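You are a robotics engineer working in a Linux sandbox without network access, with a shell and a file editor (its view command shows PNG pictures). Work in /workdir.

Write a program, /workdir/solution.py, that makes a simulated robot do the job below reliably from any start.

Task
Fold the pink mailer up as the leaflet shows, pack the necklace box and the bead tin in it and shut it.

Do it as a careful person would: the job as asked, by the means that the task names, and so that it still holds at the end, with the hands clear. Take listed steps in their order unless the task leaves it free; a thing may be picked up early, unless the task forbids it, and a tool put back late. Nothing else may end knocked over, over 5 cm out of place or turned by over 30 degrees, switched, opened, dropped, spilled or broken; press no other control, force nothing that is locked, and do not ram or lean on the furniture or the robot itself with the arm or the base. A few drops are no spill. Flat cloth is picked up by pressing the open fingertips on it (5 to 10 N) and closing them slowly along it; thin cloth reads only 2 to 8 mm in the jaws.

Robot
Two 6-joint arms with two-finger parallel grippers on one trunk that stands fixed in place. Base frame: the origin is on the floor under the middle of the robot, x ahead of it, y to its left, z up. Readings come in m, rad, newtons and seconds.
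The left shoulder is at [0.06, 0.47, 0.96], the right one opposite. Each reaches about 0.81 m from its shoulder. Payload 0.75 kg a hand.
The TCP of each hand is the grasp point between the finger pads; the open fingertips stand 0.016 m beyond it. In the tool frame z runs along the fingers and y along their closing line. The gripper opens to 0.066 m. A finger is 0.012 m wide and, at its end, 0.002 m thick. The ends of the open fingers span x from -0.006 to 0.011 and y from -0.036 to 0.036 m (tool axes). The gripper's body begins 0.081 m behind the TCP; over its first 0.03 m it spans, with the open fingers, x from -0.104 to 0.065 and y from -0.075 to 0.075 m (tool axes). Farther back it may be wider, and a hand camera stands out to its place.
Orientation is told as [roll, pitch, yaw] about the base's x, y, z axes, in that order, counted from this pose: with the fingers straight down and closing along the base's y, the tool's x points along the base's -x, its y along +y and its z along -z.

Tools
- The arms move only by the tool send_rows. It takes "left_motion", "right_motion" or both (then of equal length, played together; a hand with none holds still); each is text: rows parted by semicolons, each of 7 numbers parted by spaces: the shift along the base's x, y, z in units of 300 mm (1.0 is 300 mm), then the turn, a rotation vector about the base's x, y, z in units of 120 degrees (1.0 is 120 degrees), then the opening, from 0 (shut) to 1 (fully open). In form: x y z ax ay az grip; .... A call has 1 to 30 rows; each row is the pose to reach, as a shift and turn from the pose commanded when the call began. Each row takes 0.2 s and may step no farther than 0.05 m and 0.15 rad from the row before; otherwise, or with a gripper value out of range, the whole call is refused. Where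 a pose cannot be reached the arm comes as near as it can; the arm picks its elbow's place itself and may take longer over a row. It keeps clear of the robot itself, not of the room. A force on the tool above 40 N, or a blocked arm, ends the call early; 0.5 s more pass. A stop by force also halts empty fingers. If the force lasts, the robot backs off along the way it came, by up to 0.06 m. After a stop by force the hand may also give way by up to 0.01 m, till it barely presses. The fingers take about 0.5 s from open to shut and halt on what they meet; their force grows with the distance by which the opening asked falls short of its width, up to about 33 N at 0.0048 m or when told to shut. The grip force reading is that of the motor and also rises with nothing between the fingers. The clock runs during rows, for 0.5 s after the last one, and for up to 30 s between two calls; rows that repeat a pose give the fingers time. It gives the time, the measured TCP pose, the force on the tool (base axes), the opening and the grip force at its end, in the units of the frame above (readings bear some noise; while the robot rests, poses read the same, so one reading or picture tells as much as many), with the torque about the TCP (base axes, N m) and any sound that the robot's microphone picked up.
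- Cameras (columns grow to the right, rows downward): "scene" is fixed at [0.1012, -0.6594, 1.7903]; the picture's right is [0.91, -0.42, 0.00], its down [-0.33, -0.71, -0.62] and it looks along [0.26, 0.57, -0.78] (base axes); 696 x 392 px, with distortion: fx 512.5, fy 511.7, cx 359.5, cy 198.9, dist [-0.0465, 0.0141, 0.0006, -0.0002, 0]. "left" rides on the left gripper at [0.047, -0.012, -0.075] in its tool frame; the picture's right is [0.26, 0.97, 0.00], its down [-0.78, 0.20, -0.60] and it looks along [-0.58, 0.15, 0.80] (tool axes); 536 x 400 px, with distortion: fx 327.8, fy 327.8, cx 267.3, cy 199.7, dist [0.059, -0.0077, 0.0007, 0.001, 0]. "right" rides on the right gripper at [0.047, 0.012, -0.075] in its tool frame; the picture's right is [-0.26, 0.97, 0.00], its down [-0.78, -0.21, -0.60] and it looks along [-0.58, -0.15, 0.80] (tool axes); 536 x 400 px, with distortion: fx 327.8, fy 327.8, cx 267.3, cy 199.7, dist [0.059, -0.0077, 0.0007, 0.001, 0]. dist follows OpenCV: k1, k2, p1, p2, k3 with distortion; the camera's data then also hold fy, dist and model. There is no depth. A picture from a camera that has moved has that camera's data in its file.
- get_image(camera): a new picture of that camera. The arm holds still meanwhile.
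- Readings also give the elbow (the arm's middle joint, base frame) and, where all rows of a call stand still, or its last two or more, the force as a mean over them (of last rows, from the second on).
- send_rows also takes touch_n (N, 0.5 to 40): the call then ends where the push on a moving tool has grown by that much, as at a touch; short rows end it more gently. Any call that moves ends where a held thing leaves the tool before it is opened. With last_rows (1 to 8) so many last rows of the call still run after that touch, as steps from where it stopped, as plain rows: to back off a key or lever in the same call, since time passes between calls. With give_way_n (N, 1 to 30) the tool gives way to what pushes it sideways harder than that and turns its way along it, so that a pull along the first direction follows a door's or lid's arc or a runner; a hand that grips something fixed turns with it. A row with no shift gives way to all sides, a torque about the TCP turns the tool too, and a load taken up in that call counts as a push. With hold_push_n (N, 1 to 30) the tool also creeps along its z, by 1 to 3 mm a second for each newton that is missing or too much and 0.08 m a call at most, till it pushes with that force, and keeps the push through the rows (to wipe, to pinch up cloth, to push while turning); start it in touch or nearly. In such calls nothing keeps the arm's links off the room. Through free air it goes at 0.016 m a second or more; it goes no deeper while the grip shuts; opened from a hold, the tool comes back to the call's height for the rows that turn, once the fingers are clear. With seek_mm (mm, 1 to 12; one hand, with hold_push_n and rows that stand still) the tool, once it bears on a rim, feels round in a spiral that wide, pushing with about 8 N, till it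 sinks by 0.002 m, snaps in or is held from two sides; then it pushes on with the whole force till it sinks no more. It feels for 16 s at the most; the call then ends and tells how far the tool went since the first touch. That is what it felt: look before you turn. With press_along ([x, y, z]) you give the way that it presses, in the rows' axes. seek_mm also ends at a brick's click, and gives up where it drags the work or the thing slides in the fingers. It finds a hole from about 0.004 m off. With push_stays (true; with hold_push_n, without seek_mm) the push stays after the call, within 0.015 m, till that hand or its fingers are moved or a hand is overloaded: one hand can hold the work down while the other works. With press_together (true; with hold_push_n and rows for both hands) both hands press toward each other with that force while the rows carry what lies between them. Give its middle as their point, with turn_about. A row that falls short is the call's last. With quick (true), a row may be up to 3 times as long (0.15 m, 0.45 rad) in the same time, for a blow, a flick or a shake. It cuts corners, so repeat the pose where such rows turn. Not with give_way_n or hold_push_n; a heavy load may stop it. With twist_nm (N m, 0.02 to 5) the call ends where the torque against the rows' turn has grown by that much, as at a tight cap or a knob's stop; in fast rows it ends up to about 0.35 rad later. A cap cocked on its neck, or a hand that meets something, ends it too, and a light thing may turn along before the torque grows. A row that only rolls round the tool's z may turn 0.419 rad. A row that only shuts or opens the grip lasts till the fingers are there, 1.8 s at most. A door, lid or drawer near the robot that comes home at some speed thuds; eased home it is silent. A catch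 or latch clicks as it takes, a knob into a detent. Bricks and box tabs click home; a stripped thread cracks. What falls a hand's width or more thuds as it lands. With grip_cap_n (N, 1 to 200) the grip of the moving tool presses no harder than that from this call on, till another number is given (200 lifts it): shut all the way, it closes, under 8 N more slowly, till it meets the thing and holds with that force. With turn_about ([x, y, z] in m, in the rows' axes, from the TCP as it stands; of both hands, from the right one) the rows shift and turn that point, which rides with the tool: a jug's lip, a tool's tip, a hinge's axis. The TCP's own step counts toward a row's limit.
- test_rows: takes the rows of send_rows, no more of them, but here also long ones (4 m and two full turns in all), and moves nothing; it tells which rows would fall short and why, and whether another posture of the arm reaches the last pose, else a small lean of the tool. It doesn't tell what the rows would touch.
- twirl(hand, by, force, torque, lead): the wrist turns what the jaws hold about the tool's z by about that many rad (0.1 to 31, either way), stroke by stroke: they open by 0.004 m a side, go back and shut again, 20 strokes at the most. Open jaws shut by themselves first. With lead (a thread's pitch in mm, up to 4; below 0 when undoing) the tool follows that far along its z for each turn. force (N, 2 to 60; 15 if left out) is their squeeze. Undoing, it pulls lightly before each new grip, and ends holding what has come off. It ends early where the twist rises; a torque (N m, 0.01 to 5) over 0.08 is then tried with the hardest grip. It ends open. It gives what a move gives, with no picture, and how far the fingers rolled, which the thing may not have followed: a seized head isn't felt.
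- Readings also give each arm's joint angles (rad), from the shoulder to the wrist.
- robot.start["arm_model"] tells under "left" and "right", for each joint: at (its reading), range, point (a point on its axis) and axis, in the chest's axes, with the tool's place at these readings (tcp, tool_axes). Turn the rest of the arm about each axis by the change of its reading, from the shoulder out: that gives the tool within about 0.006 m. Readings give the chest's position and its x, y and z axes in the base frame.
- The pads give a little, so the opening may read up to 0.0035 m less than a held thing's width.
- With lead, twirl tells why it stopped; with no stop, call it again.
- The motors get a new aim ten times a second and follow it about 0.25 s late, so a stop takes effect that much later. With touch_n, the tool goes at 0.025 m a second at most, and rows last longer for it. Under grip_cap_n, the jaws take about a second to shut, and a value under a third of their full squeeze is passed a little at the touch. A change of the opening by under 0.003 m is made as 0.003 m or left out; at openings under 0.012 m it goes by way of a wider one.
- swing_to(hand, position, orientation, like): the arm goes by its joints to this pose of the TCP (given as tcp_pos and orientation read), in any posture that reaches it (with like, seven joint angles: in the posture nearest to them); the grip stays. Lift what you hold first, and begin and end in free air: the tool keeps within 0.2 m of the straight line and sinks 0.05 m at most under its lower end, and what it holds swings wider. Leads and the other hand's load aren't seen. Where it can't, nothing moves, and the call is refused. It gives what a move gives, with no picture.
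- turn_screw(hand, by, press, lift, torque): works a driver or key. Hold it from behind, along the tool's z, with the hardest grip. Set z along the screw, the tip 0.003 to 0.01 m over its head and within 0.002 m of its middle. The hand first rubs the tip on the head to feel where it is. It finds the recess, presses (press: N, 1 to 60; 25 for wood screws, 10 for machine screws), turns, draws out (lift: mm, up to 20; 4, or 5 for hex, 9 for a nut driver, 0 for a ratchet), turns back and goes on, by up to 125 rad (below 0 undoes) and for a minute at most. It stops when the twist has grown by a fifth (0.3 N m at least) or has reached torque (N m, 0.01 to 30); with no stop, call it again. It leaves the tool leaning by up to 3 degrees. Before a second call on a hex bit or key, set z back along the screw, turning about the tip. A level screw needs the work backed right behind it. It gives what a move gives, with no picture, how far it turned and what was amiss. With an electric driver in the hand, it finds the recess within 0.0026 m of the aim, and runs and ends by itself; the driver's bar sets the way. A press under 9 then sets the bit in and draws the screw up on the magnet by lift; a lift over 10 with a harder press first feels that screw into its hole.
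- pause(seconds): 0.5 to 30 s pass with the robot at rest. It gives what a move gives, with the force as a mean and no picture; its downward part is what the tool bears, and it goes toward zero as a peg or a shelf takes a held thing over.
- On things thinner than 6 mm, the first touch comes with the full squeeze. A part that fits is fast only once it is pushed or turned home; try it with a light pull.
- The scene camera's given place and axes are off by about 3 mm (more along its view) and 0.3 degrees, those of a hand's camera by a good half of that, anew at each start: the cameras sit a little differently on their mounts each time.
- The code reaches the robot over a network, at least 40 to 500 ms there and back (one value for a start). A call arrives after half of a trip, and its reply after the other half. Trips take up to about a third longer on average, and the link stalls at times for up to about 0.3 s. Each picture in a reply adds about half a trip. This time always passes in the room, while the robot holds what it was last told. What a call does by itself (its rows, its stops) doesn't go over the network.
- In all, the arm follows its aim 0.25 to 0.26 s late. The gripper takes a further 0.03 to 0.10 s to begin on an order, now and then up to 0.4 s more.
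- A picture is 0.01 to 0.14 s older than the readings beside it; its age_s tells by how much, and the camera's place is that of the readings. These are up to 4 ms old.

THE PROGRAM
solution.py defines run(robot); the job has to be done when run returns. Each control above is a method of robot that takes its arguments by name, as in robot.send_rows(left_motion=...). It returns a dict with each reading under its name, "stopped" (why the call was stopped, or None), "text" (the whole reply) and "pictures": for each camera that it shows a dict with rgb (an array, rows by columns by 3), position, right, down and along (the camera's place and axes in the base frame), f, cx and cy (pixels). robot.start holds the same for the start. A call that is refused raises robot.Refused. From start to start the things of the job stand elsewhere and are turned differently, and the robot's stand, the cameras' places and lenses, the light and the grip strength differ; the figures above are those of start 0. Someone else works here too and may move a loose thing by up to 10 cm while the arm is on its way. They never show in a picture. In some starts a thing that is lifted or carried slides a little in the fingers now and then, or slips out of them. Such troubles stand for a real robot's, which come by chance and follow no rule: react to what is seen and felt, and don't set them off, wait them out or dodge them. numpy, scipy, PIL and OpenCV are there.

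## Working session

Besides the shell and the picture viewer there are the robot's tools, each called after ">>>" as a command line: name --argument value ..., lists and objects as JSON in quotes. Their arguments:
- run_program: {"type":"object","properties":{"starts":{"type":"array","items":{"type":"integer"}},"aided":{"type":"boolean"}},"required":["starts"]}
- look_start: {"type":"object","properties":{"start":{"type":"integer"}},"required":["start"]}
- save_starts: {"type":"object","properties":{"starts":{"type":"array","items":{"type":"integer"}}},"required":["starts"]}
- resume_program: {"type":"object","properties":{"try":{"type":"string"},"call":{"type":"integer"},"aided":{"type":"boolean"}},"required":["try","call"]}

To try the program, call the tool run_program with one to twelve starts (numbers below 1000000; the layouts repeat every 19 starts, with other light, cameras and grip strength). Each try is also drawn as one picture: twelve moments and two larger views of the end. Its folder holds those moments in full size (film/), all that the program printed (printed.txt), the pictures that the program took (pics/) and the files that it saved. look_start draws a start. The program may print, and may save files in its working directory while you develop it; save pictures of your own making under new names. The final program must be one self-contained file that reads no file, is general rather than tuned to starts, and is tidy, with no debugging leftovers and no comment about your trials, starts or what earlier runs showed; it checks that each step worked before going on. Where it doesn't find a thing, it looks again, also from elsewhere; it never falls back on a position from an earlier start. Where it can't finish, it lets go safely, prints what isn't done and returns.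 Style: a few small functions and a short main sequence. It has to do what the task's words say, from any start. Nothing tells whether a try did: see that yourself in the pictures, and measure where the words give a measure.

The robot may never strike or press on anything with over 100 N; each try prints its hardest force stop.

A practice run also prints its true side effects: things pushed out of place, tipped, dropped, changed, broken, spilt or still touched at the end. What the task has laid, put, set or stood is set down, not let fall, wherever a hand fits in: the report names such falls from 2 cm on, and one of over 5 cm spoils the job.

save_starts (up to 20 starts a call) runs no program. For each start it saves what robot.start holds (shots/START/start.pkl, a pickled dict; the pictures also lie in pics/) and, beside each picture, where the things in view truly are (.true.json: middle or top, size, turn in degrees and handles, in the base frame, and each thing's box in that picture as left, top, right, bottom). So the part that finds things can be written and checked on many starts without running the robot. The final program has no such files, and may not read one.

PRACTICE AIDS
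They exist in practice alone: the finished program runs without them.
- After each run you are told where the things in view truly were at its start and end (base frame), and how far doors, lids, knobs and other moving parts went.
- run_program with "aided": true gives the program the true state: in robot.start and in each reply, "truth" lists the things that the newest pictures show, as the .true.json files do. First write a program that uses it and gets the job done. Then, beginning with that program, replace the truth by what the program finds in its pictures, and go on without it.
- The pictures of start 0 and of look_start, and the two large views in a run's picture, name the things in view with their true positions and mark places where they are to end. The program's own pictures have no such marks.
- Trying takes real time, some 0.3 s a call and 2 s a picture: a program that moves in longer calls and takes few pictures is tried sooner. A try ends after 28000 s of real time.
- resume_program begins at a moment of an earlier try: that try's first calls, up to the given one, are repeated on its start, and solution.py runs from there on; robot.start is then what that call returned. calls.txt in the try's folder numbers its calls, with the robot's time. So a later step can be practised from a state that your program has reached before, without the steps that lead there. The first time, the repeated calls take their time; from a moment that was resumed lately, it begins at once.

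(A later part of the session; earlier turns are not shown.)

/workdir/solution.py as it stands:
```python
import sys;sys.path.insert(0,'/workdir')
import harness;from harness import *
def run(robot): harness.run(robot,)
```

```bash
cd /workdir && cat src/p4_bench.py src/p6_main.py harness.py go.sh
```

```text
# ------------------------------------------------------------------ what the robot knows

class Bench:
    """The two arms, and what is known of the mailer and the things on the table."""

    def __init__(self, robot):
        self.robot, self.random = robot, np.random.default_rng(0)
        self.left, self.right = Arm(robot, "left"), Arm(robot, "right")
        self.left.other, self.right.other = self.right, self.left
        self.arm = {LEFT: self.left, RIGHT: self.right}
        self.lens = robot.start["pictures"]
        self.place, self.fold = np.array([380.0, 200.0, 0.0]), dict.fromkeys(CREASES, 0.0)
        self.things, self.table_span = {}, None
        self.trim, self.trim_cov = np.zeros(18), np.diag(np.tile(TRIM_SPREAD, 2) ** 2)

    @property
    def M(self):
        return on_table(*self.place)

    @property
    def state(self):
        return np.r_[self.place, list(self.fold.values())]

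    def panel(self, name, fold=()):
        """The pose of a panel, if these creases had these angles."""
        return self.M @ panel_frames({**self.fold, **dict(fold)})[name]

    def obstacles(self, arm, skip=(), fold=(), above=-1):
        P = np.vstack([apply(self.M, mailer_points({**self.fold, **dict(fold)}, skip)), *arm.other.parts(),
                       *[thing_points(name, T) for name, T in self.things.items() if name not in skip]])
        return P[P[:, 2] > TABLE + above]

    def travel(self, arm, T, grip=None):
        """Takes a hand through free air to a pose."""
        for _ in range(2):
            way = arm.route(T, self.obstacles(arm))
            if arm.reach((way[0], grip, (0, 0, 0)), *way[1:], step=36, swing=7):
                return
        raise Unfinished(f"the {arm.name} hand cannot get to its work")

    def approach(self, arm, T, grip, back=45):
        self.travel(arm, backed(T, back), grip)
        arm.reach(T)

    def viewpoints(self, arm, target, distance, count=70):
        T = placed(LEANS, target, (5, -0.17 * distance, distance)) @ inv(arm.mount)
        T = T[slack(joints_for(arm.side, T)) > 0.3]
        T = T[clearance(T, self.obstacles(arm)[::2], JAWS) > 40]
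        effort = np.linalg.norm(joints_for(arm.side, T) - arm.q_aim, axis=1)
        some = np.argsort(effort + 3 * self.random.random(len(T)))[:count]
        return T[some], effort[some]

    def best_view(self, arm, names, known):
        """The pose from which the camera tells most about the mailer's place and these creases, beyond what is known."""
        state, lens, poses = self.state, self.lens[arm.name], panel_poses(self.state)
        wanted = [0, 1, 2] + [3 + CREASES.index(name) for name in names]
        nudged = np.array([panel_poses(state + 0.1 * np.eye(len(state))[k]) for k in wanted])
        middles = [apply(self.panel(name), PANEL_POINTS[name].mean(0)) for name in ["base", *names]]
        options = []
        for distance in (260, 340):
            for T, effort in zip(*self.viewpoints(arm, np.mean(middles, 0), distance)):
                eye = inv(T @ arm.mount)
                edges = edges_in_sight(eye @ poses, state, lens, open_sight(arm, lens, inv(eye), JAWS))
                J = slopes(eye @ nudged, edges, lens)
                told = known + J.T @ J * 100
                options.append((np.log(np.diag(inv(told))).mean() + 0.12 * effort, T, told))
        if not options:
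            raise Unfinished(f"the {arm.name} hand cannot get a view of the mailer")
        return min(options, key=lambda option: option[0])[1:]

    def look(self, arm, *names, views=2):
        """Measures the mailer's place and creases, above all the named ones."""
        known, seen = np.eye(3 + len(names)), []
        for _ in range(views):
            T, known = self.best_view(arm, names, known)
            self.travel(arm, T, 1)
            seen.append(View(arm))
        self.measure(seen, names)

    def measure(self, views, names=(), rough=False):
        spread = np.r_[60, 60, 20, [20 if name in names else 3 if any(self.fold.values()) else 0.1 for name in CREASES]]
        fit = Fit(views, self.state, spread, self.trim, self.trim_cov)
        fit.x[:3] = fit.best_place(range(len(views)), 25, 5)
        if rough:
            fit.align_views()
        fit.refine((20, 14, 10, 7, 5, 4, 3, 3) if rough else (10, 7, 5, 4, 3, 3))
        self.adopt(fit)

    def adopt(self, fit):
        self.place, self.fold = fit.x[:3], dict(zip(CREASES, fit.x[3:]))
        self.set_trim(fit.x[STATE:STATE + 18], fit.cov[STATE:STATE + 18, STATE:STATE + 18])

    def set_trim(self, trim, cov):
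        self.trim, self.trim_cov = trim, cov + np.diag(np.tile(TRIM_SPREAD, 2) / 60) ** 2
        self.left.set_offset(trim[:6])
        self.right.set_offset(trim[9:15])

    def touched(self, arm, height):
        """Corrects the arm's trim by a touch, at which its contact point is known to be this high."""
        h, miss = np.zeros(18), TABLE + height - arm.tip()[2]
        h[9 * (arm.side < 0):][:6] = arm.jacobian(arm.q + arm.offset)[:, 2]
        if abs(miss) < 5:
            gain = self.trim_cov @ h / (h @ self.trim_cov @ h + 0.7 ** 2)
            self.set_trim(self.trim + gain * miss, self.trim_cov - np.outer(gain, h @ self.trim_cov))

    def ground(self, xy):
        """The height of what lies on the table at this place."""
        for T, size in [(self.M, (123, 190, CARD)), *[(self.things[k], SIZE[k]) for k in self.things if k == BOARD]]:
            if (np.abs(apply(inv(T), (*xy, TABLE))[:2]) < np.array(size[:2]) / 2).all():
                return size[2]
        return 0

    def notice(self, view, name, centre, radius):
        """Tells whether the view shows the thing near that centre, and notes its pose."""
        eye, T = view.eye(self.trim[9:], np.zeros(6)), frame(p=(*centre, 0))
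        for radius in (radius, 12):
            T, score = match_thing(view, eye, name, T[:2, 3], 0 if name == BOARD else self.ground(T[:2, 3]), radius)
        if score > 0.3:
            self.things[name] = T
        return score > 0.3

    def find(self, name, *centres):
        """Looks for a thing round these places with the right hand's camera, from ever other sides."""
        arm = self.right
        for attempt, centre in product(range(4), centres):
            T, effort = self.viewpoints(arm, (*centre, TABLE + 25), 330 if name == BOARD or attempt % 2 else 260, 300)
            if len(T):
                steep = (T @ arm.mount)[:, 2, 2]
                self.travel(arm, T[(effort + 12 * steep + 2 * attempt * self.random.random(len(T))).argmin()], 1)
                if self.notice(View(arm), name, centre, 200 if name == BOARD else 150):
                    return
        raise Unfinished(f"the {name} is not to be seen")

    def where(self, name):
        return self.things[name][:2, 3]


def step_aside(w, arm):
    arm.contact = TIP
    w.travel(arm, frame(lean(-50 * arm.side, 15), (300, 100 + 330 * arm.side, 960)), 1)


def survey(w):
    """Finds the blank, learns from it where the hands truly are, and finds the things to pack."""
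    w.right.swing_to(frame(lean(40, 10), (310, -200, 1030)))
    w.left.swing_to(frame(lean(0, -15), (330, 220, 1030)))
    w.measure([View(w.left)], rough=True)
    views = []
    for arm in (w.left, w.right):
        for azimuth, tilt, roll in ((0, 5, 0), (-90, 30, 90), (-90, 30, -90), (-90, 35, 0), (-30, 25, 180)):
            T = w.viewpoints(arm, apply(w.M, (30, 60 * arm.side, 0)), 290, None)[0]
            wish = lean(azimuth * arm.side, tilt, roll)
            w.travel(arm, T[np.einsum("nij,ij->n", T[:, :3, :3], wish).argmax()], 1)
            views.append(View(arm))
        if arm is w.left:
            step_aside(w, arm)
    w.measure(views, rough=True)
    reach = apply(w.M, mailer_points(w.fold))[:, 0]
    w.table_span = reach.min() + 15, reach.max() + 10
    w.find(BOARD, (380, -200), (450, -50), (350, -350))


# ------------------------------------------------------------------ the job

def fold_end_wall(w, end):
    drag(w, {BACK: (320, 130, 0), FRONT: (405, 130, -3)}[end])
    hold_flat(w, 25 * end)
    w.look(w.left, views=1)
    raise_end_wall(w, end)
    if end == BACK:
        w.right.let_go()


def fold_left_side(w):
    for end in (FRONT, BACK):
        fold_ear(w, end, LEFT)
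    for end in (BACK, FRONT):
        square_wall(w, end)
    fold_side_wall(w, LEFT)
    pinch_wall(w, LEFT, 18, places=[(305, 110, 18)])
    w.right.let_go()


def fold_right_side(w):
    def come_closer():
        carry(w, free_place(w, (302, 110, 17)))
        w.look(w.right)

    place = free_place(w, (300, 130, 12), 15)
    carry(w, place)
    w.look(w.right)
    for end in (FRONT, BACK):
        fold_ear(w, end, RIGHT)
    fold_side_wall(w, RIGHT, come_closer if place[1] > 150 else None)


def pack_things(w):
    carry(w, free_place(w, (320, 85, 22)))
    w.left.let_go(0.45, 110)
    step_aside(w, w.left)
    w.look(w.right)
    for name in (BOX, TIN):
        pack(w, name)


def fold_lid_parts(w):
    pinch_wall(w, RIGHT, 42, [{"flap": angle} for angle in (0, 40, 80, 120)])
    w.look(w.left, "flap", "lid", "left_wing")
    fold_flap(w)
    fold_wing(w, LEFT)
    w.right.let_go(0.45)
    step_aside(w, w.right)
    pinch_wall(w, LEFT, 42)
    w.look(w.right, "right_wing", "lid")
    fold_wing(w, RIGHT)
    step_aside(w, w.right)
    w.left.let_go(0.45)


def close_up(w):
    w.look(w.left, "lid", "flap")
    shut_lid(w)


STEPS = [("finding the things", survey),
         ("the back wall", lambda w: fold_end_wall(w, BACK)),
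         ("the front wall", lambda w: fold_end_wall(w, FRONT)),
         ("the left side", fold_left_side),
         ("the right side", fold_right_side),
         ("packing", pack_things),
         ("the flap and the wings", fold_lid_parts),
         ("shutting the lid", close_up)]


def clear_hands(w):
    for arm in (w.right, w.left):
        if arm.grip < 0.3 or arm.push.any():
            arm.let_go(0.45)
        step_aside(w, arm)


def run(robot):
    w = Bench(robot)
    for k, (_, step) in enumerate(STEPS):
        try:
            step(w)
        except (Unfinished, robot.Refused) as trouble:
            print(f"Stopped: {trouble}. Not done: {', '.join(name for name, _ in STEPS[k:])}.")
            break
    else:
        print("The mailer is folded, packed and shut.")
    try:
        clear_hands(w)
    except (Unfinished, robot.Refused) as trouble:
        print(f"The hands are not clear: {trouble}.")
"""Development harness: runs main.py with logging against the truth, saved states and optional truth override."""
import sys,os,pickle,time,traceback,shutil,glob,copy
import numpy as np
import main as m
from main import *
np.set_printoptions(precision=1,suppress=True,linewidth=220)
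NAME={'back wall':'back','front wall':'front','lid':'lid','tuck flap':'flap'}
for a in('left','right'): NAME.update({f'{a} {x}':f'{a}_{y}' for x,y in(('back ear','back_ear'),('front ear','front_ear'),('outer wall','outer'),('wall top','top'),('inner wall','inner'),('lid wing','wing'))})
def sh(n): return n.replace('left_','L').replace('right_','R').replace('front_ear','fe').replace('back_ear','be').replace('outer','o').replace('inner','i').replace('top','t').replace('wing','w')
OUT=None
def log(*a):
    print(*a,file=OUT,flush=True)
class Rec:
    def __init__(s,robot):
        s.r=robot;s.start=robot.start;s.n=0;s.t=0;s.fold={};s.when={};s.place=None;s.things={};s.tilt=0;s.f=open('calls.pkl','wb');s.take(robot.start)
    def take(s,r):
        s.t=r.get('time',s.t)
        if not r.get('pictures'): return
        for t in r.get('truth',[]):
            n=t['name']
            if n=='pink mailer': s.place=np.array([t['centre'][0]*1e3,t['centre'][1]*1e3,(t['yaw']+270)%360-180]);s.tilt=t['tilt'];s.when['M']=s.n
            elif n[12:] in NAME: s.fold[NAME[n[12:]]]=t['now'];s.when[NAME[n[12:]]]=s.n
            elif n in(BOX,TIN,'blue bead board'):
                k=BOARD if 'board' in n else n;s.things[k]=on_table(t['centre'][0]*1e3,t['centre'][1]*1e3,t['yaw']+90,t['foot_top_z'][0]*1e3-TABLE);s.when[k]=s.n
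    def __getattr__(s,name):
        if name=='Refused': return s.r.Refused
        def call(**kw):
            s.n+=1;r=getattr(s.r,name)(**kw);s.take(r)
            pickle.dump((s.n,name,kw,{k:v for k,v in r.items() if k not in('pictures','text')}),s.f);s.f.flush()
            ex=[l[:150] for l in r.get('text','').split('\n') if l and not l.startswith(('time','left_','right_','chest','left joints','right joints','stops so','truth'))]
            if ex and name!='get_image': log('   !!',s.n,ex)
            return r
        return call
def pack_view(v): return dict(side=v.arm.side,mount=v.arm.mount,lens=v.lens,q=v.q,sight=v.sight>.5)
class Obj: pass
def unpack_view(d):
    v=m.View.__new__(m.View);v.arm=Obj();v.arm.side=d['side'];v.arm.mount=d['mount'];v.lens=d['lens'];v.q=d['q'];v.sight=d['sight'].astype('f4');v.prepare();return v
def records(pattern,kind=None):
    for d in sorted(glob.glob(f'/workdir/runs/{pattern}*/views.pkl')):
        f=open(d,'rb')
        while 1:
            try: r=pickle.load(f)
            except EOFError: break
            r['run']=d.split('/')[-2]
            if kind in(None,r['kind']): yield r
def save(w,name):
    r=w.robot;d={k:v for k,v in w.__dict__.items() if k not in('robot','left','right','arm')}
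    pickle.dump(dict(w=d,rec={k:getattr(r,k) for k in('n','fold','when','place','things')},**{a.name:{k:v for k,v in a.__dict__.items() if k not in('robot','other')} for a in(w.left,w.right)}),open(f'st_{name}.pkl','wb'))
def load(robot,run,name):
    d=pickle.load(open(glob.glob(f'/workdir/runs/{run}*/st_{name}.pkl')[0],'rb'));w=m.Bench.__new__(m.Bench);w.__dict__.update(d['w']);w.robot=robot;robot.__dict__.update(d['rec'])
    for n in('left','right'):
        a=m.Arm.__new__(m.Arm);a.__dict__.update(d[n]);a.robot=robot;setattr(w,n,a)
    w.left.other,w.right.other=w.right,w.left;w.arm={LEFT:w.left,RIGHT:w.right};return w
FIX=[]
def hook(override,scene):
    vf=open('views.pkl','wb');measure,notice=m.Bench.measure,m.Bench.notice
    def my_measure(w,views,names=(),*a,**k):
        r=w.robot;rec=dict(kind='mailer',n=r.n,state=w.state,names=names,a=a,k=k,trim=w.trim,trim_cov=w.trim_cov,views=[pack_view(v) for v in views],extra={q:copy.copy(getattr(w,q,None)) for q in('doubt','things')})
        n0=getattr(views[0],'n',r.n);t=time.process_time();out=measure(w,views,names,*a,**k);t=time.process_time()-t
        if r.place is not None:
            if scene and any(r.when.get(c,-1)<n0 for c in['M',*names]): r.get_image(camera='scene')
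            fresh=[c for c in CREASES if r.when.get(c,-1)>=n0];rec.update(place=r.place.copy(),fold=dict(r.fold),fresh=fresh,tilt=r.tilt,got=w.state)
            e=w.place-r.place;bad=[c for c in fresh if abs(w.fold[c]-r.fold[c])>(6 if c in names and c[-3:]!='top' and c[-5:]!='inner' else 15)];far=np.abs(e).max()>5
            show=[c for c in CREASES if c in names or c in bad]
            log(f'   see #{r.n} {views[0].arm.name[0]}{len(views)} M{r.place[0]:.0f},{r.place[1]:.0f},{r.place[2]:.0f}'+(f' tilt{r.tilt}' if r.tilt else '')+(f' plan{(rec["state"][:3]-r.place).round()}' if np.abs(rec['state'][:3]-r.place).max()>4 else '')+f' e{e}'+'*'*int(far),' '.join(f'{sh(c)}:{r.fold.get(c,np.nan):.0f}{"" if c in fresh else "?"}({w.fold[c]:.0f}){"*"*(c in bad)}' for c in show),getattr(w,'note',''))
            if far or bad: FIX.append(r.n)
            if override and len(views)+len(names)>1:
                if far: w.place=r.place.copy()
                w.fold.update({c:r.fold[c] for c in bad})
        else: log(f'   see #{r.n} {w.place}',' '.join(f'{sh(c)}:{w.fold[c]:.0f}' for c in names),getattr(w,'note',''))
        pickle.dump(rec,vf);vf.flush();save(w,r.n);return out
    def my_notice(w,view,name,centre,radius):
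        r=w.robot;rec=dict(kind='thing',n=r.n,view=pack_view(view),name=name,centre=centre,radius=radius,trim=w.trim,true=r.things.get(name),M=w.M);pickle.dump(rec,vf);vf.flush()
        ok=notice(w,view,name,centre,radius);T=r.things.get(name)
        log(f'   spot #{r.n} {name} {ok}',T[:3,3] if T is not None else '',*([w.things[name][:3,3]-T[:3,3],round((np.degrees(turn_between(T,w.things[name])[2])+90)%180-90)] if ok and T is not None else []))
        return ok
    m.Bench.measure,m.Bench.notice=my_measure,my_notice
    touched=m.Bench.touched
    def my_touched(w,arm,h): log(f'   touch {arm.name} miss {TABLE+h-arm.tip()[2]:.1f}');touched(w,arm,h)
    m.Bench.touched=my_touched
    init=m.View.__init__
    def my_init(v,arm,*a,**k): init(v,arm,*a,**k);v.n=arm.robot.n
    m.View.__init__=my_init
def trace(names):
    for n in names:
        if not hasattr(m,n): continue
        def wrap(f,n):
            def g(w,*a,**k):
                log(f'{n} #{w.robot.n} t{w.robot.t:.0f}',*[getattr(x,'name',x) for x in a if isinstance(x,(str,int,tuple,m.Arm,np.ndarray))]);return f(w,*a,**k)
            return g
        setattr(m,n,wrap(getattr(m,n),n))
OPS='drag hold_flat pinch_wall carry pry raise_end_wall sweep_ear fold_ear square_wall roll_in seat_tabs press_top pack_once fold_flap swing_by_grip fold_wing shut_lid'.split()
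def peek(w,tag,names='',arm=None,cam='scene'):
    r=w.robot;r.get_image(camera=cam);a=arm
    log(f'   peek {tag} #{r.n} M{r.place} tilt{r.tilt}',*([apply(inv(on_table(*r.place)),a.tip()),'e',(w.M[:3,:3].T@(a.tip()-apply(a.aim,a.contact))).round(),'gap',round(a.gap,1)] if a else []),' '.join(f'{sh(c)}:{r.fold.get(c,np.nan):.0f}{"" if r.when.get(c)==r.n else "?"}' for c in CREASES if sh(c) in names.split() or not names and abs(r.fold.get(c,0))>2))
m.peek=peek;m.log=log
def run(robot,first=0,last=99,resume=None,override=True,script=None,scene=True):
    global OUT
    OUT=open('dev.txt','w');shutil.copy('/workdir/main.py','main_used.py');t0=time.time();r=Rec(robot);hook(override,scene);trace(OPS)
    w=load(r,*resume) if resume else m.Bench(r);name='script'
    try:
        if script: script(w)
        for k,(name,step) in list(enumerate(m.STEPS))[first:last+1]:
            save(w,f's{k}');log(f'== stage {k} {name} #{r.n} t{r.t:.0f} real{time.time()-t0:.0f}');step(w)
        save(w,'end');res='OK'
        if first<99 and last>=len(m.STEPS)-1: m.clear_hands(w)
    except (m.Unfinished,robot.Refused) as e: res=f'FAIL {name}: {str(e)[:200]}'
    except Exception: res='BUG '+traceback.format_exc()[-700:]
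    log('== end',res,f'#{r.n} t{r.t:.0f} real{time.time()-t0:.0f}');print(res,f'#{r.n} t{r.t:.0f} real{time.time()-t0:.0f} fixes{FIX}')
    if r.place is not None: peek(w,'end')
# usage: sh go.sh 'kwargs' [file with a script(w)]
cd /workdir; sh build.sh
{ echo "import sys;sys.path.insert(0,'/workdir')"; echo "import harness;from harness import *"; [ -n "$2" ] && cat $2; echo "def run(robot): harness.run(robot,$1)"; } > solution.py
```

```bash
cd /workdir && sed -n 1,330p src/p5_work.py
```

```text
# ------------------------------------------------------------------ choosing how to move

def poses_of(way):
    return np.array([point[0] if isinstance(point, tuple) else point for point in way])


def way_cost(arm, way, points, gap=0):
    T = poses_of(way)
    return strain(arm.side, T, points, gap).max() + 10 * (np.diff(joints_for(arm.side, T), axis=0) ** 2).sum()


def easiest(arm, make_way, options, points, gap=0, dislike=lambda *option: 0):
    """The option whose way suits the arm best and keeps clear of the points."""
    return min(options, key=lambda option: way_cost(arm, make_way(*option), points, gap) + dislike(*option))


def cheapest_chain(side, options, costs):
    """One pose out of each set, such that their costs and the joints' travel add up to least."""
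    keep = [np.argsort(c)[:250] for c in costs]
    Q = [joints_for(side, T[k]) for T, k in zip(options, keep)]
    total, before = costs[0][keep[0]], []
    for a, b, c, k in zip(Q, Q[1:], costs[1:], keep[1:]):
        D = total[:, None] + 10 * ((a[:, None] - b) ** 2).sum(-1)
        before.append(D.argmin(0))
        total = D.min(0) + c[k]
    pick = [total.argmin()]
    for b in before[::-1]:
        pick.insert(0, b[pick[0]])
    return [T[k[i]] for T, k, i in zip(options, keep, pick)]


def astride(side, tilt, forwards, flip):
    """Fingers that close across a side wall, pointing inwards by tilt and towards the lid by forwards."""
    return turn(ACROSS, -forwards) @ lean(-90 * side, tilt, 90 * flip)


def on_card(panel, at, towards, flip):
    """The tool pose that has a panel between the fingertips, which lie at `at` and point along `towards` on the blank."""
    z, y = unit([*towards, 0]), -flip * UP
    return panel @ placed(np.array([np.cross(y, z), y, z]).T, (*at, CARD / 2), TIP)


def slant(degrees, end, side):
    """The direction on the blank in from one side, slanting in from one end."""
    return -np.array([end * np.sin(np.radians(degrees)), side * np.cos(np.radians(degrees))])


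def repeat(what, done, act, tries=4):
    """Acts until it is seen to be done."""
    for attempt in range(tries):
        if done():
            return
        act(attempt)
    if not done():
        raise Unfinished(what)


# ------------------------------------------------------------------ holding and moving the mailer

def has_room(w, place, outline, margin=15):
    """Whether the mailer would lie on the table there, well clear of the board."""
    P, (near, far) = apply(on_table(*place), outline), w.table_span
    to_board = (np.abs(apply(inv(w.things[BOARD]), P)) - np.array(SIZE[BOARD]) / 2)[:, :2].max(1).min()
    return to_board > margin and place[0] > near and P[:, 0].max() < far + 15 - margin


def footprint(w, reach_out=0):
    P = mailer_points(w.fold)
    P = P[P[:, 2] < 45][::2]
    return np.vstack([P, P[P[:, 1] < P[:, 1].min() + 5] - reach_out * ACROSS])


def free_place(w, wish, reach_out=0):
    """The place nearest the wish where the mailer has room, and as much more as a finger needs on its right."""
    outline = footprint(w, reach_out)
    for offset in sorted(product(range(-30, 61, 10), range(0, 240, 10), range(-12, 13, 4)),
                         key=lambda d: np.hypot(d[0], d[1]) + 5 * abs(d[2]) + 2 * short(d[0], 0)):
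        if has_room(w, np.add(wish, offset), outline):
            return np.add(wish, offset).astype(float)
    raise Unfinished("there is no room for the mailer")


def lies_at(w, place):
    return (np.abs(w.place - place) < (13, 30, 4)).all() and has_room(w, w.place, footprint(w), 3)


def press_on(w, arm, T, grip, force):
    """Sets the fingertips on the flat card and presses it to the table."""
    arm.contact = TIP
    w.travel(arm, shifted(T, 35 * UP), grip)
    arm.reach(shifted(T, 10 * UP), within=2)
    arm.go(shifted(T, -1 * UP), step=3)
    arm.bear(force)
    w.touched(arm, CARD + 5 * abs(T[2, 0]))


def hold_flat(w, u):
    def way(azimuth, tilt):
        return [w.M @ placed(lean(azimuth, tilt), (u, -200, z), TIP) for z in (0, 35)]

    option = easiest(w.right, way, product((75, 90, 105), (30, 36)), w.obstacles(w.right, above=15), JAWS)
    press_on(w, w.right, way(*option)[0], 0.9, 18)


def strokes(w, at, pulls):
    """Drawn along by one point, the mailer swings in behind it like a trailer. Gives where each straight pull leaves it."""
    P = mailer_points(w.fold)
    centre = P.mean(0) * (1, 1, 0)
    spread = np.linalg.norm(P[P[:, 2] < 10] - centre, axis=1).mean()
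    (cx, cy, _), (x, y, _) = apply(w.M, [centre, (*at, 0)])
    drawbar, pulls = complex(x - cx, y - cy), pulls @ (1, 1j)
    before = np.angle(drawbar * pulls.conj())
    after = 2 * np.arctan(np.tan(before / 2) * np.exp(-np.abs(pulls * drawbar) / (spread ** 2 + abs(drawbar) ** 2)))
    yaw = w.place[2] + np.degrees(after - before)
    origin = complex(x, y) + pulls - complex(*at) * np.exp(1j * np.radians(yaw))
    return np.c_[origin.real, origin.imag, yaw], np.abs(np.sin(after) / (np.sin(before) + 1e-9))


def best_stroke(w, place):
    """Where to set the left fingertips, and where to draw them, to bring the mailer nearest a place."""
    arm, outline, points, options = w.left, footprint(w), w.obstacles(w.left, above=15), []
    spots = list(product((-40, -15, 10, 35), (-70, -35, 0, 35, 70, 130, 205)))
    if w.fold["back"] < 10:
        spots += product((60, 85, 150, 200), (-60, 0, 60))
    pulls = lattice((-240, -240), (240, 240), 60)
    for at in spots:
        ends, unsteady = strokes(w, at, pulls)
        cost = np.abs(ends - place) @ (1, 0.5, 8) + 8 * unsteady
        for k in [k for k in np.argsort(cost)[:40] if has_room(w, ends[k], outline)][:1]:
            for azimuth, tilt in ((-90, 20), (-60, 20), (-75, 32)):
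                A = w.M @ placed(lean(azimuth, tilt), (*at, 0), TIP)
                B = on_table(*ends[k]) @ inv(w.M) @ A
                options.append((cost[k] + strain(LEFT, A, points) + strain(LEFT, B, STAND_EDGE), A, B, ends[k]))
    if not options:
        raise Unfinished("there is no room to move the mailer")
    return min(options, key=lambda option: option[0])[1:]


def drag(w, wish):
    """Slides the blank to a place with the left hand's fingertips."""
    def slide(_):
        start, end, result = best_stroke(w, place)
        press_on(w, arm, start, 0, 11)
        arm.go((arm.aim, None, 4 * unit(end[:3, 3] - start[:3, 3]) - 11 * UP), end @ inv(start) @ arm.aim, step=8)
        arm.go((shifted(arm.aim, 8 * UP), None, (0, 0, 0)), shifted(arm.aim, 50 * UP))
        w.place = result
        w.look(arm, views=1)

    arm, place = w.left, free_place(w, wish)
    repeat("the blank is not moved to its work place", lambda: lies_at(w, place), slide, 6)


def pinch_wall(w, side, height, folds=({},), places=()):
    """Holds the mailer by a finished side wall, with room for the folds and places that are to come."""
    def way(u, forwards, flip):
        T = w.M @ placed(astride(side, 0, forwards, flip), (u, 95 * side, height), TIP)
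        return [shifted(T, (85 - height) * UP), T]

    def dislike(u, forwards, flip):
        held = inv(w.M) @ way(u, forwards, flip)[1]
        return forwards / 30 + sum(strain(side, on_table(*place) @ held, STAND_EDGE) for place in places)

    def pinch(attempt):
        if attempt:
            arm.let_go(0.45)
            w.look(arm)
        own = [part(kind, side) for kind in ("outer", "top", "inner", "front_ear", "back_ear")]
        points = np.vstack([w.obstacles(arm, own, fold, 25) for fold in folds])
        options = product((5, -5, -15, -25), (16, 20, 24, 32, 40, 50, 58), (1, -1))
        above, low = way(*easiest(arm, way, options, points, 30, dislike))
        w.travel(arm, above, 0.45)
        arm.reach(low, step=12)
        arm.set_grip(0)
        arm.bear(8)

    arm = w.arm[side]
    arm.contact = TIP
    repeat("the side wall is not gripped", lambda: arm.push.any() and 6 < arm.gap < 12, pinch)


def carry(w, place):
    """Slides the mailer to a place with the left hand, which holds it by its wall."""
    step_aside(w, w.right)
    arm, start = w.left, w.place
    held = inv(w.M) @ arm.aim
    arm.go((arm.aim, None, (0, 0, 0)))
    arm.reach(*[on_table(*p) @ held for p in np.linspace(start, place, 9)[1:]], step=12, swing=3)
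    arm.bear(6)
    w.place = place.astype(float)


# ------------------------------------------------------------------ front and back walls

def edge_height(w, name, edge):
    return apply(panel_frames(w.fold)[name], (*edge, 0))[2]


def pry(w, arm, name, edge, lifted):
    """Slides a fingertip along the table against a flat panel's edge and takes it up by friction."""
    def tip_at(p, flip):
        return w.M @ placed(astride(side, 15, 0, flip), p, fingertip(flip))

    def move(outside, height, step):
        arm.go(tip_at(edge + outside * out + height * UP, flip), step=step)

    out, edge = np.array([*PANELS[name][1], 0]), np.array([*edge, 0])
    side = out[1]
    flip, = easiest(arm, lambda flip: [tip_at(edge, flip)], [(1,), (-1,)], w.obstacles(arm, above=5), JAWS)
    arm.contact = fingertip(flip)
    w.travel(arm, tip_at(edge + 8 * out + 35 * UP, flip), 1)
    arm.reach(tip_at(edge + 6 * out + 8 * UP, flip), within=1.5)
    move(6, -3, 3)
    floor = arm.tip()[2] - TABLE
    for outside, height, step in ((-7, -1.5, 3), (-7, 2.3, 0.5), (-10, -2, 3), (-10, 4, 0.4), (-10, 8, 1)):
        move(outside, floor + height, step)
    arc = [panel_frames({k: t * angle for k, angle in lifted.items()})[name] for t in np.linspace(0.25, 1, 7)]
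    arm.go(*[tip_at(apply(F, edge - 9 * out + 0.5 * UP) + floor * UP, flip) for F in arc], step=3)
    w.robot.pause(seconds=3)
    arm.go(shifted(arm.aim, 35 * w.M[:3, :3] @ out), step=8)
    w.fold.update({k: angle / 2 for k, angle in lifted.items()})
    w.look(arm, *lifted, views=1)


def raise_end_wall(w, end):
    """Folds the front or back wall far over by its left ear, so that it springs back to upright."""
    def handle(wall_angle, ear_angle):
        return on_card(w.panel(ear, {wall: wall_angle, ear: ear_angle}), (102 * end, 126), slant(35, end, LEFT), -end)

    def slide_under():
        arm.contact = fingertip(-end)
        R = (inv(w.M) @ handle(0, 45))[:3, :3]
        outside, near, under = [w.M @ placed(R, (98 * end, v, z), arm.contact) for v, z in ((168, 30), (163, 4), (138, 4))]
        w.travel(arm, outside, 1)
        arm.reach(near)
        arm.go(under, step=5)
        arm.contact = TIP
        arm.go((handle(0, 45), 0.15), step=4)

    def fold_over(attempt):
        if w.fold[wall] < 15:
            repeat(f"the {wall} wall's ear is not lifted", lambda: w.fold[ear] > 9,
                   lambda _: pry(w, arm, ear, (80 * end, 152), {ear: 40}), 5)
            slide_under()
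        else:
            w.approach(arm, handle(w.fold[wall], w.fold[ear]), 0.6)
        arm.set_grip(0)
        if arm.gap > 1:
            swing = [(25, 30), (50, 17), (75, 3), (100, -8), (120, -15), (138, -30)]
            for angles in [a for a in swing if a[0] > w.fold[wall]]:
                arm.go(handle(*angles), step=10)
                arm.learn_lag()
            arm.go((handle(146, -42), None, -6 * UP), (handle(152, -52), None, -10 * UP), (handle(156, -56), None, -14 * UP), step=2)
            w.robot.pause(seconds=14)
            arm.go((handle(138, -30), None, (0, 0, 0)), handle(115, -10), handle(96, 0), handle(94, 30), step=10)
            w.fold.update({wall: 88, ear: 0, ear_of(end, RIGHT): -25})
        arm.let_go(0.7, 60)
        w.look(arm, wall, ear, ear_of(end, RIGHT))

    arm, wall, ear = w.left, WALL[end], ear_of(end, LEFT)
    repeat(f"the {wall} wall is not raised", lambda: w.fold[wall] > 72, fold_over, 3)


def sweep_ear(w, end, side):
    """Draws an ear that has sprung outwards over the flat side wall: one finger holds that down, the other closes."""
    arm, ear = w.arm[side], ear_of(end, side)
    R = max((lean(-90 * side, 40, roll) for roll in (6, -6)), key=lambda R: R[0, 1] * R[2, 1] * end)
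    anchor = -np.sign(R[0, 1]) * end
    u = max(15, end * apply(panel_frames(w.fold)[ear], (106 * end, 152 * side, 0))[0] - 56) * end
    arm.contact = fingertip(anchor)
    way = [w.M @ placed(R, (u, v * side, z), arm.contact) for v, z in ((180, 35), (165, 20), (132, 12), (132, 1))]
    w.travel(arm, way[0], 1)
    arm.reach(way[1])
    arm.go(way[2], step=10)
    arm.go(way[3], step=3)
    arm.bear(5)
    arm.go(*[(arm.aim @ frame(p=anchor * JAWS / 2 * (1 - grip) * ACROSS), grip) for grip in np.linspace(0.91, 0.27, 8)])
    arm.go((shifted(arm.aim, 8 * UP), 0.5, (0, 0, 0)), shifted(arm.aim, 40 * side * w.M[:3, 1] + 60 * UP))
    w.fold[ear] = 10.0
    w.look(arm, ear, WALL[end], views=1)


def ear_way(w, arm, end, side, angles):
    """Poses in which the shut fingertips push on the ear's outer face at each of these angles."""
    ear, options, costs = ear_of(end, side), [], []
    face = panel_points(ear, 5, 0)
    face = face[face[:, 0] * end > 92]
    for angle in angles:
        E, R = w.panel(ear, {ear: angle}), w.M[:3, :3] @ LEANS
        normal = E[:3, 2]
        T = placed(R[R[:, :, 2] @ normal > -0.1], apply(E, (101 * end, 136 * side, 0)), TIP)
        T = T[np.argsort(-slack(joints_for(arm.side, T)))[:700]]
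        for _ in range(6):
            T[:, :3, 3] -= np.outer(short(finger_room(T, apply(E, face)), 1), normal)
        options.append(T)
        costs.append(strain(arm.side, T, w.obstacles(arm, [ear], above=20)) + 2 * (1 - T[:, :3, 2] @ normal))
    return cheapest_chain(arm.side, options, costs)


def fold_ear(w, end, side):
    """Pushes an ear far in, so that it springs back to stand along the side."""
    def push(attempt):
        repeat(f"the {ear} is not drawn in", lambda: w.fold[ear] > 0, lambda _: sweep_ear(w, end, side))
        arm.contact = TIP
        way = ear_way(w, arm, end, side, np.linspace(w.fold[ear] - 16, 157 + 4 * attempt, 9))
        w.approach(arm, way[0], 0)
        arm.go(*way[1:5], step=8)
        arm.learn_lag()
        arm.go(*way[5:], step=8)
        w.robot.pause(seconds=12)
        arm.go(*way[-2:2:-1], backed(way[3], 50), step=10)
        w.fold[ear] = 86.0
        w.look(arm, ear, WALL[end])

    arm, ear = w.arm[side], ear_of(end, side)
    repeat(f"the {ear} is not folded in", lambda: w.fold[ear] > 82, push)


def square_wall(w, end):
    """Pulls the front or back wall upright by its folded left ear."""
    def on_ear(angle):
        forwards = 27 + end * np.interp(angle, (w.fold[wall], 96), (-6, 6))
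        at = apply(panel_frames({wall: angle, ear: 90})[ear], (94.5 * end, 130, CARD / 2))
        return w.M @ placed(astride(LEFT, 0, forwards, 1), at, TIP)

    def pull(_):
        arm.contact = TIP
        w.approach(arm, on_ear(w.fold[wall]), 0.6)
        arm.set_grip(0)
```

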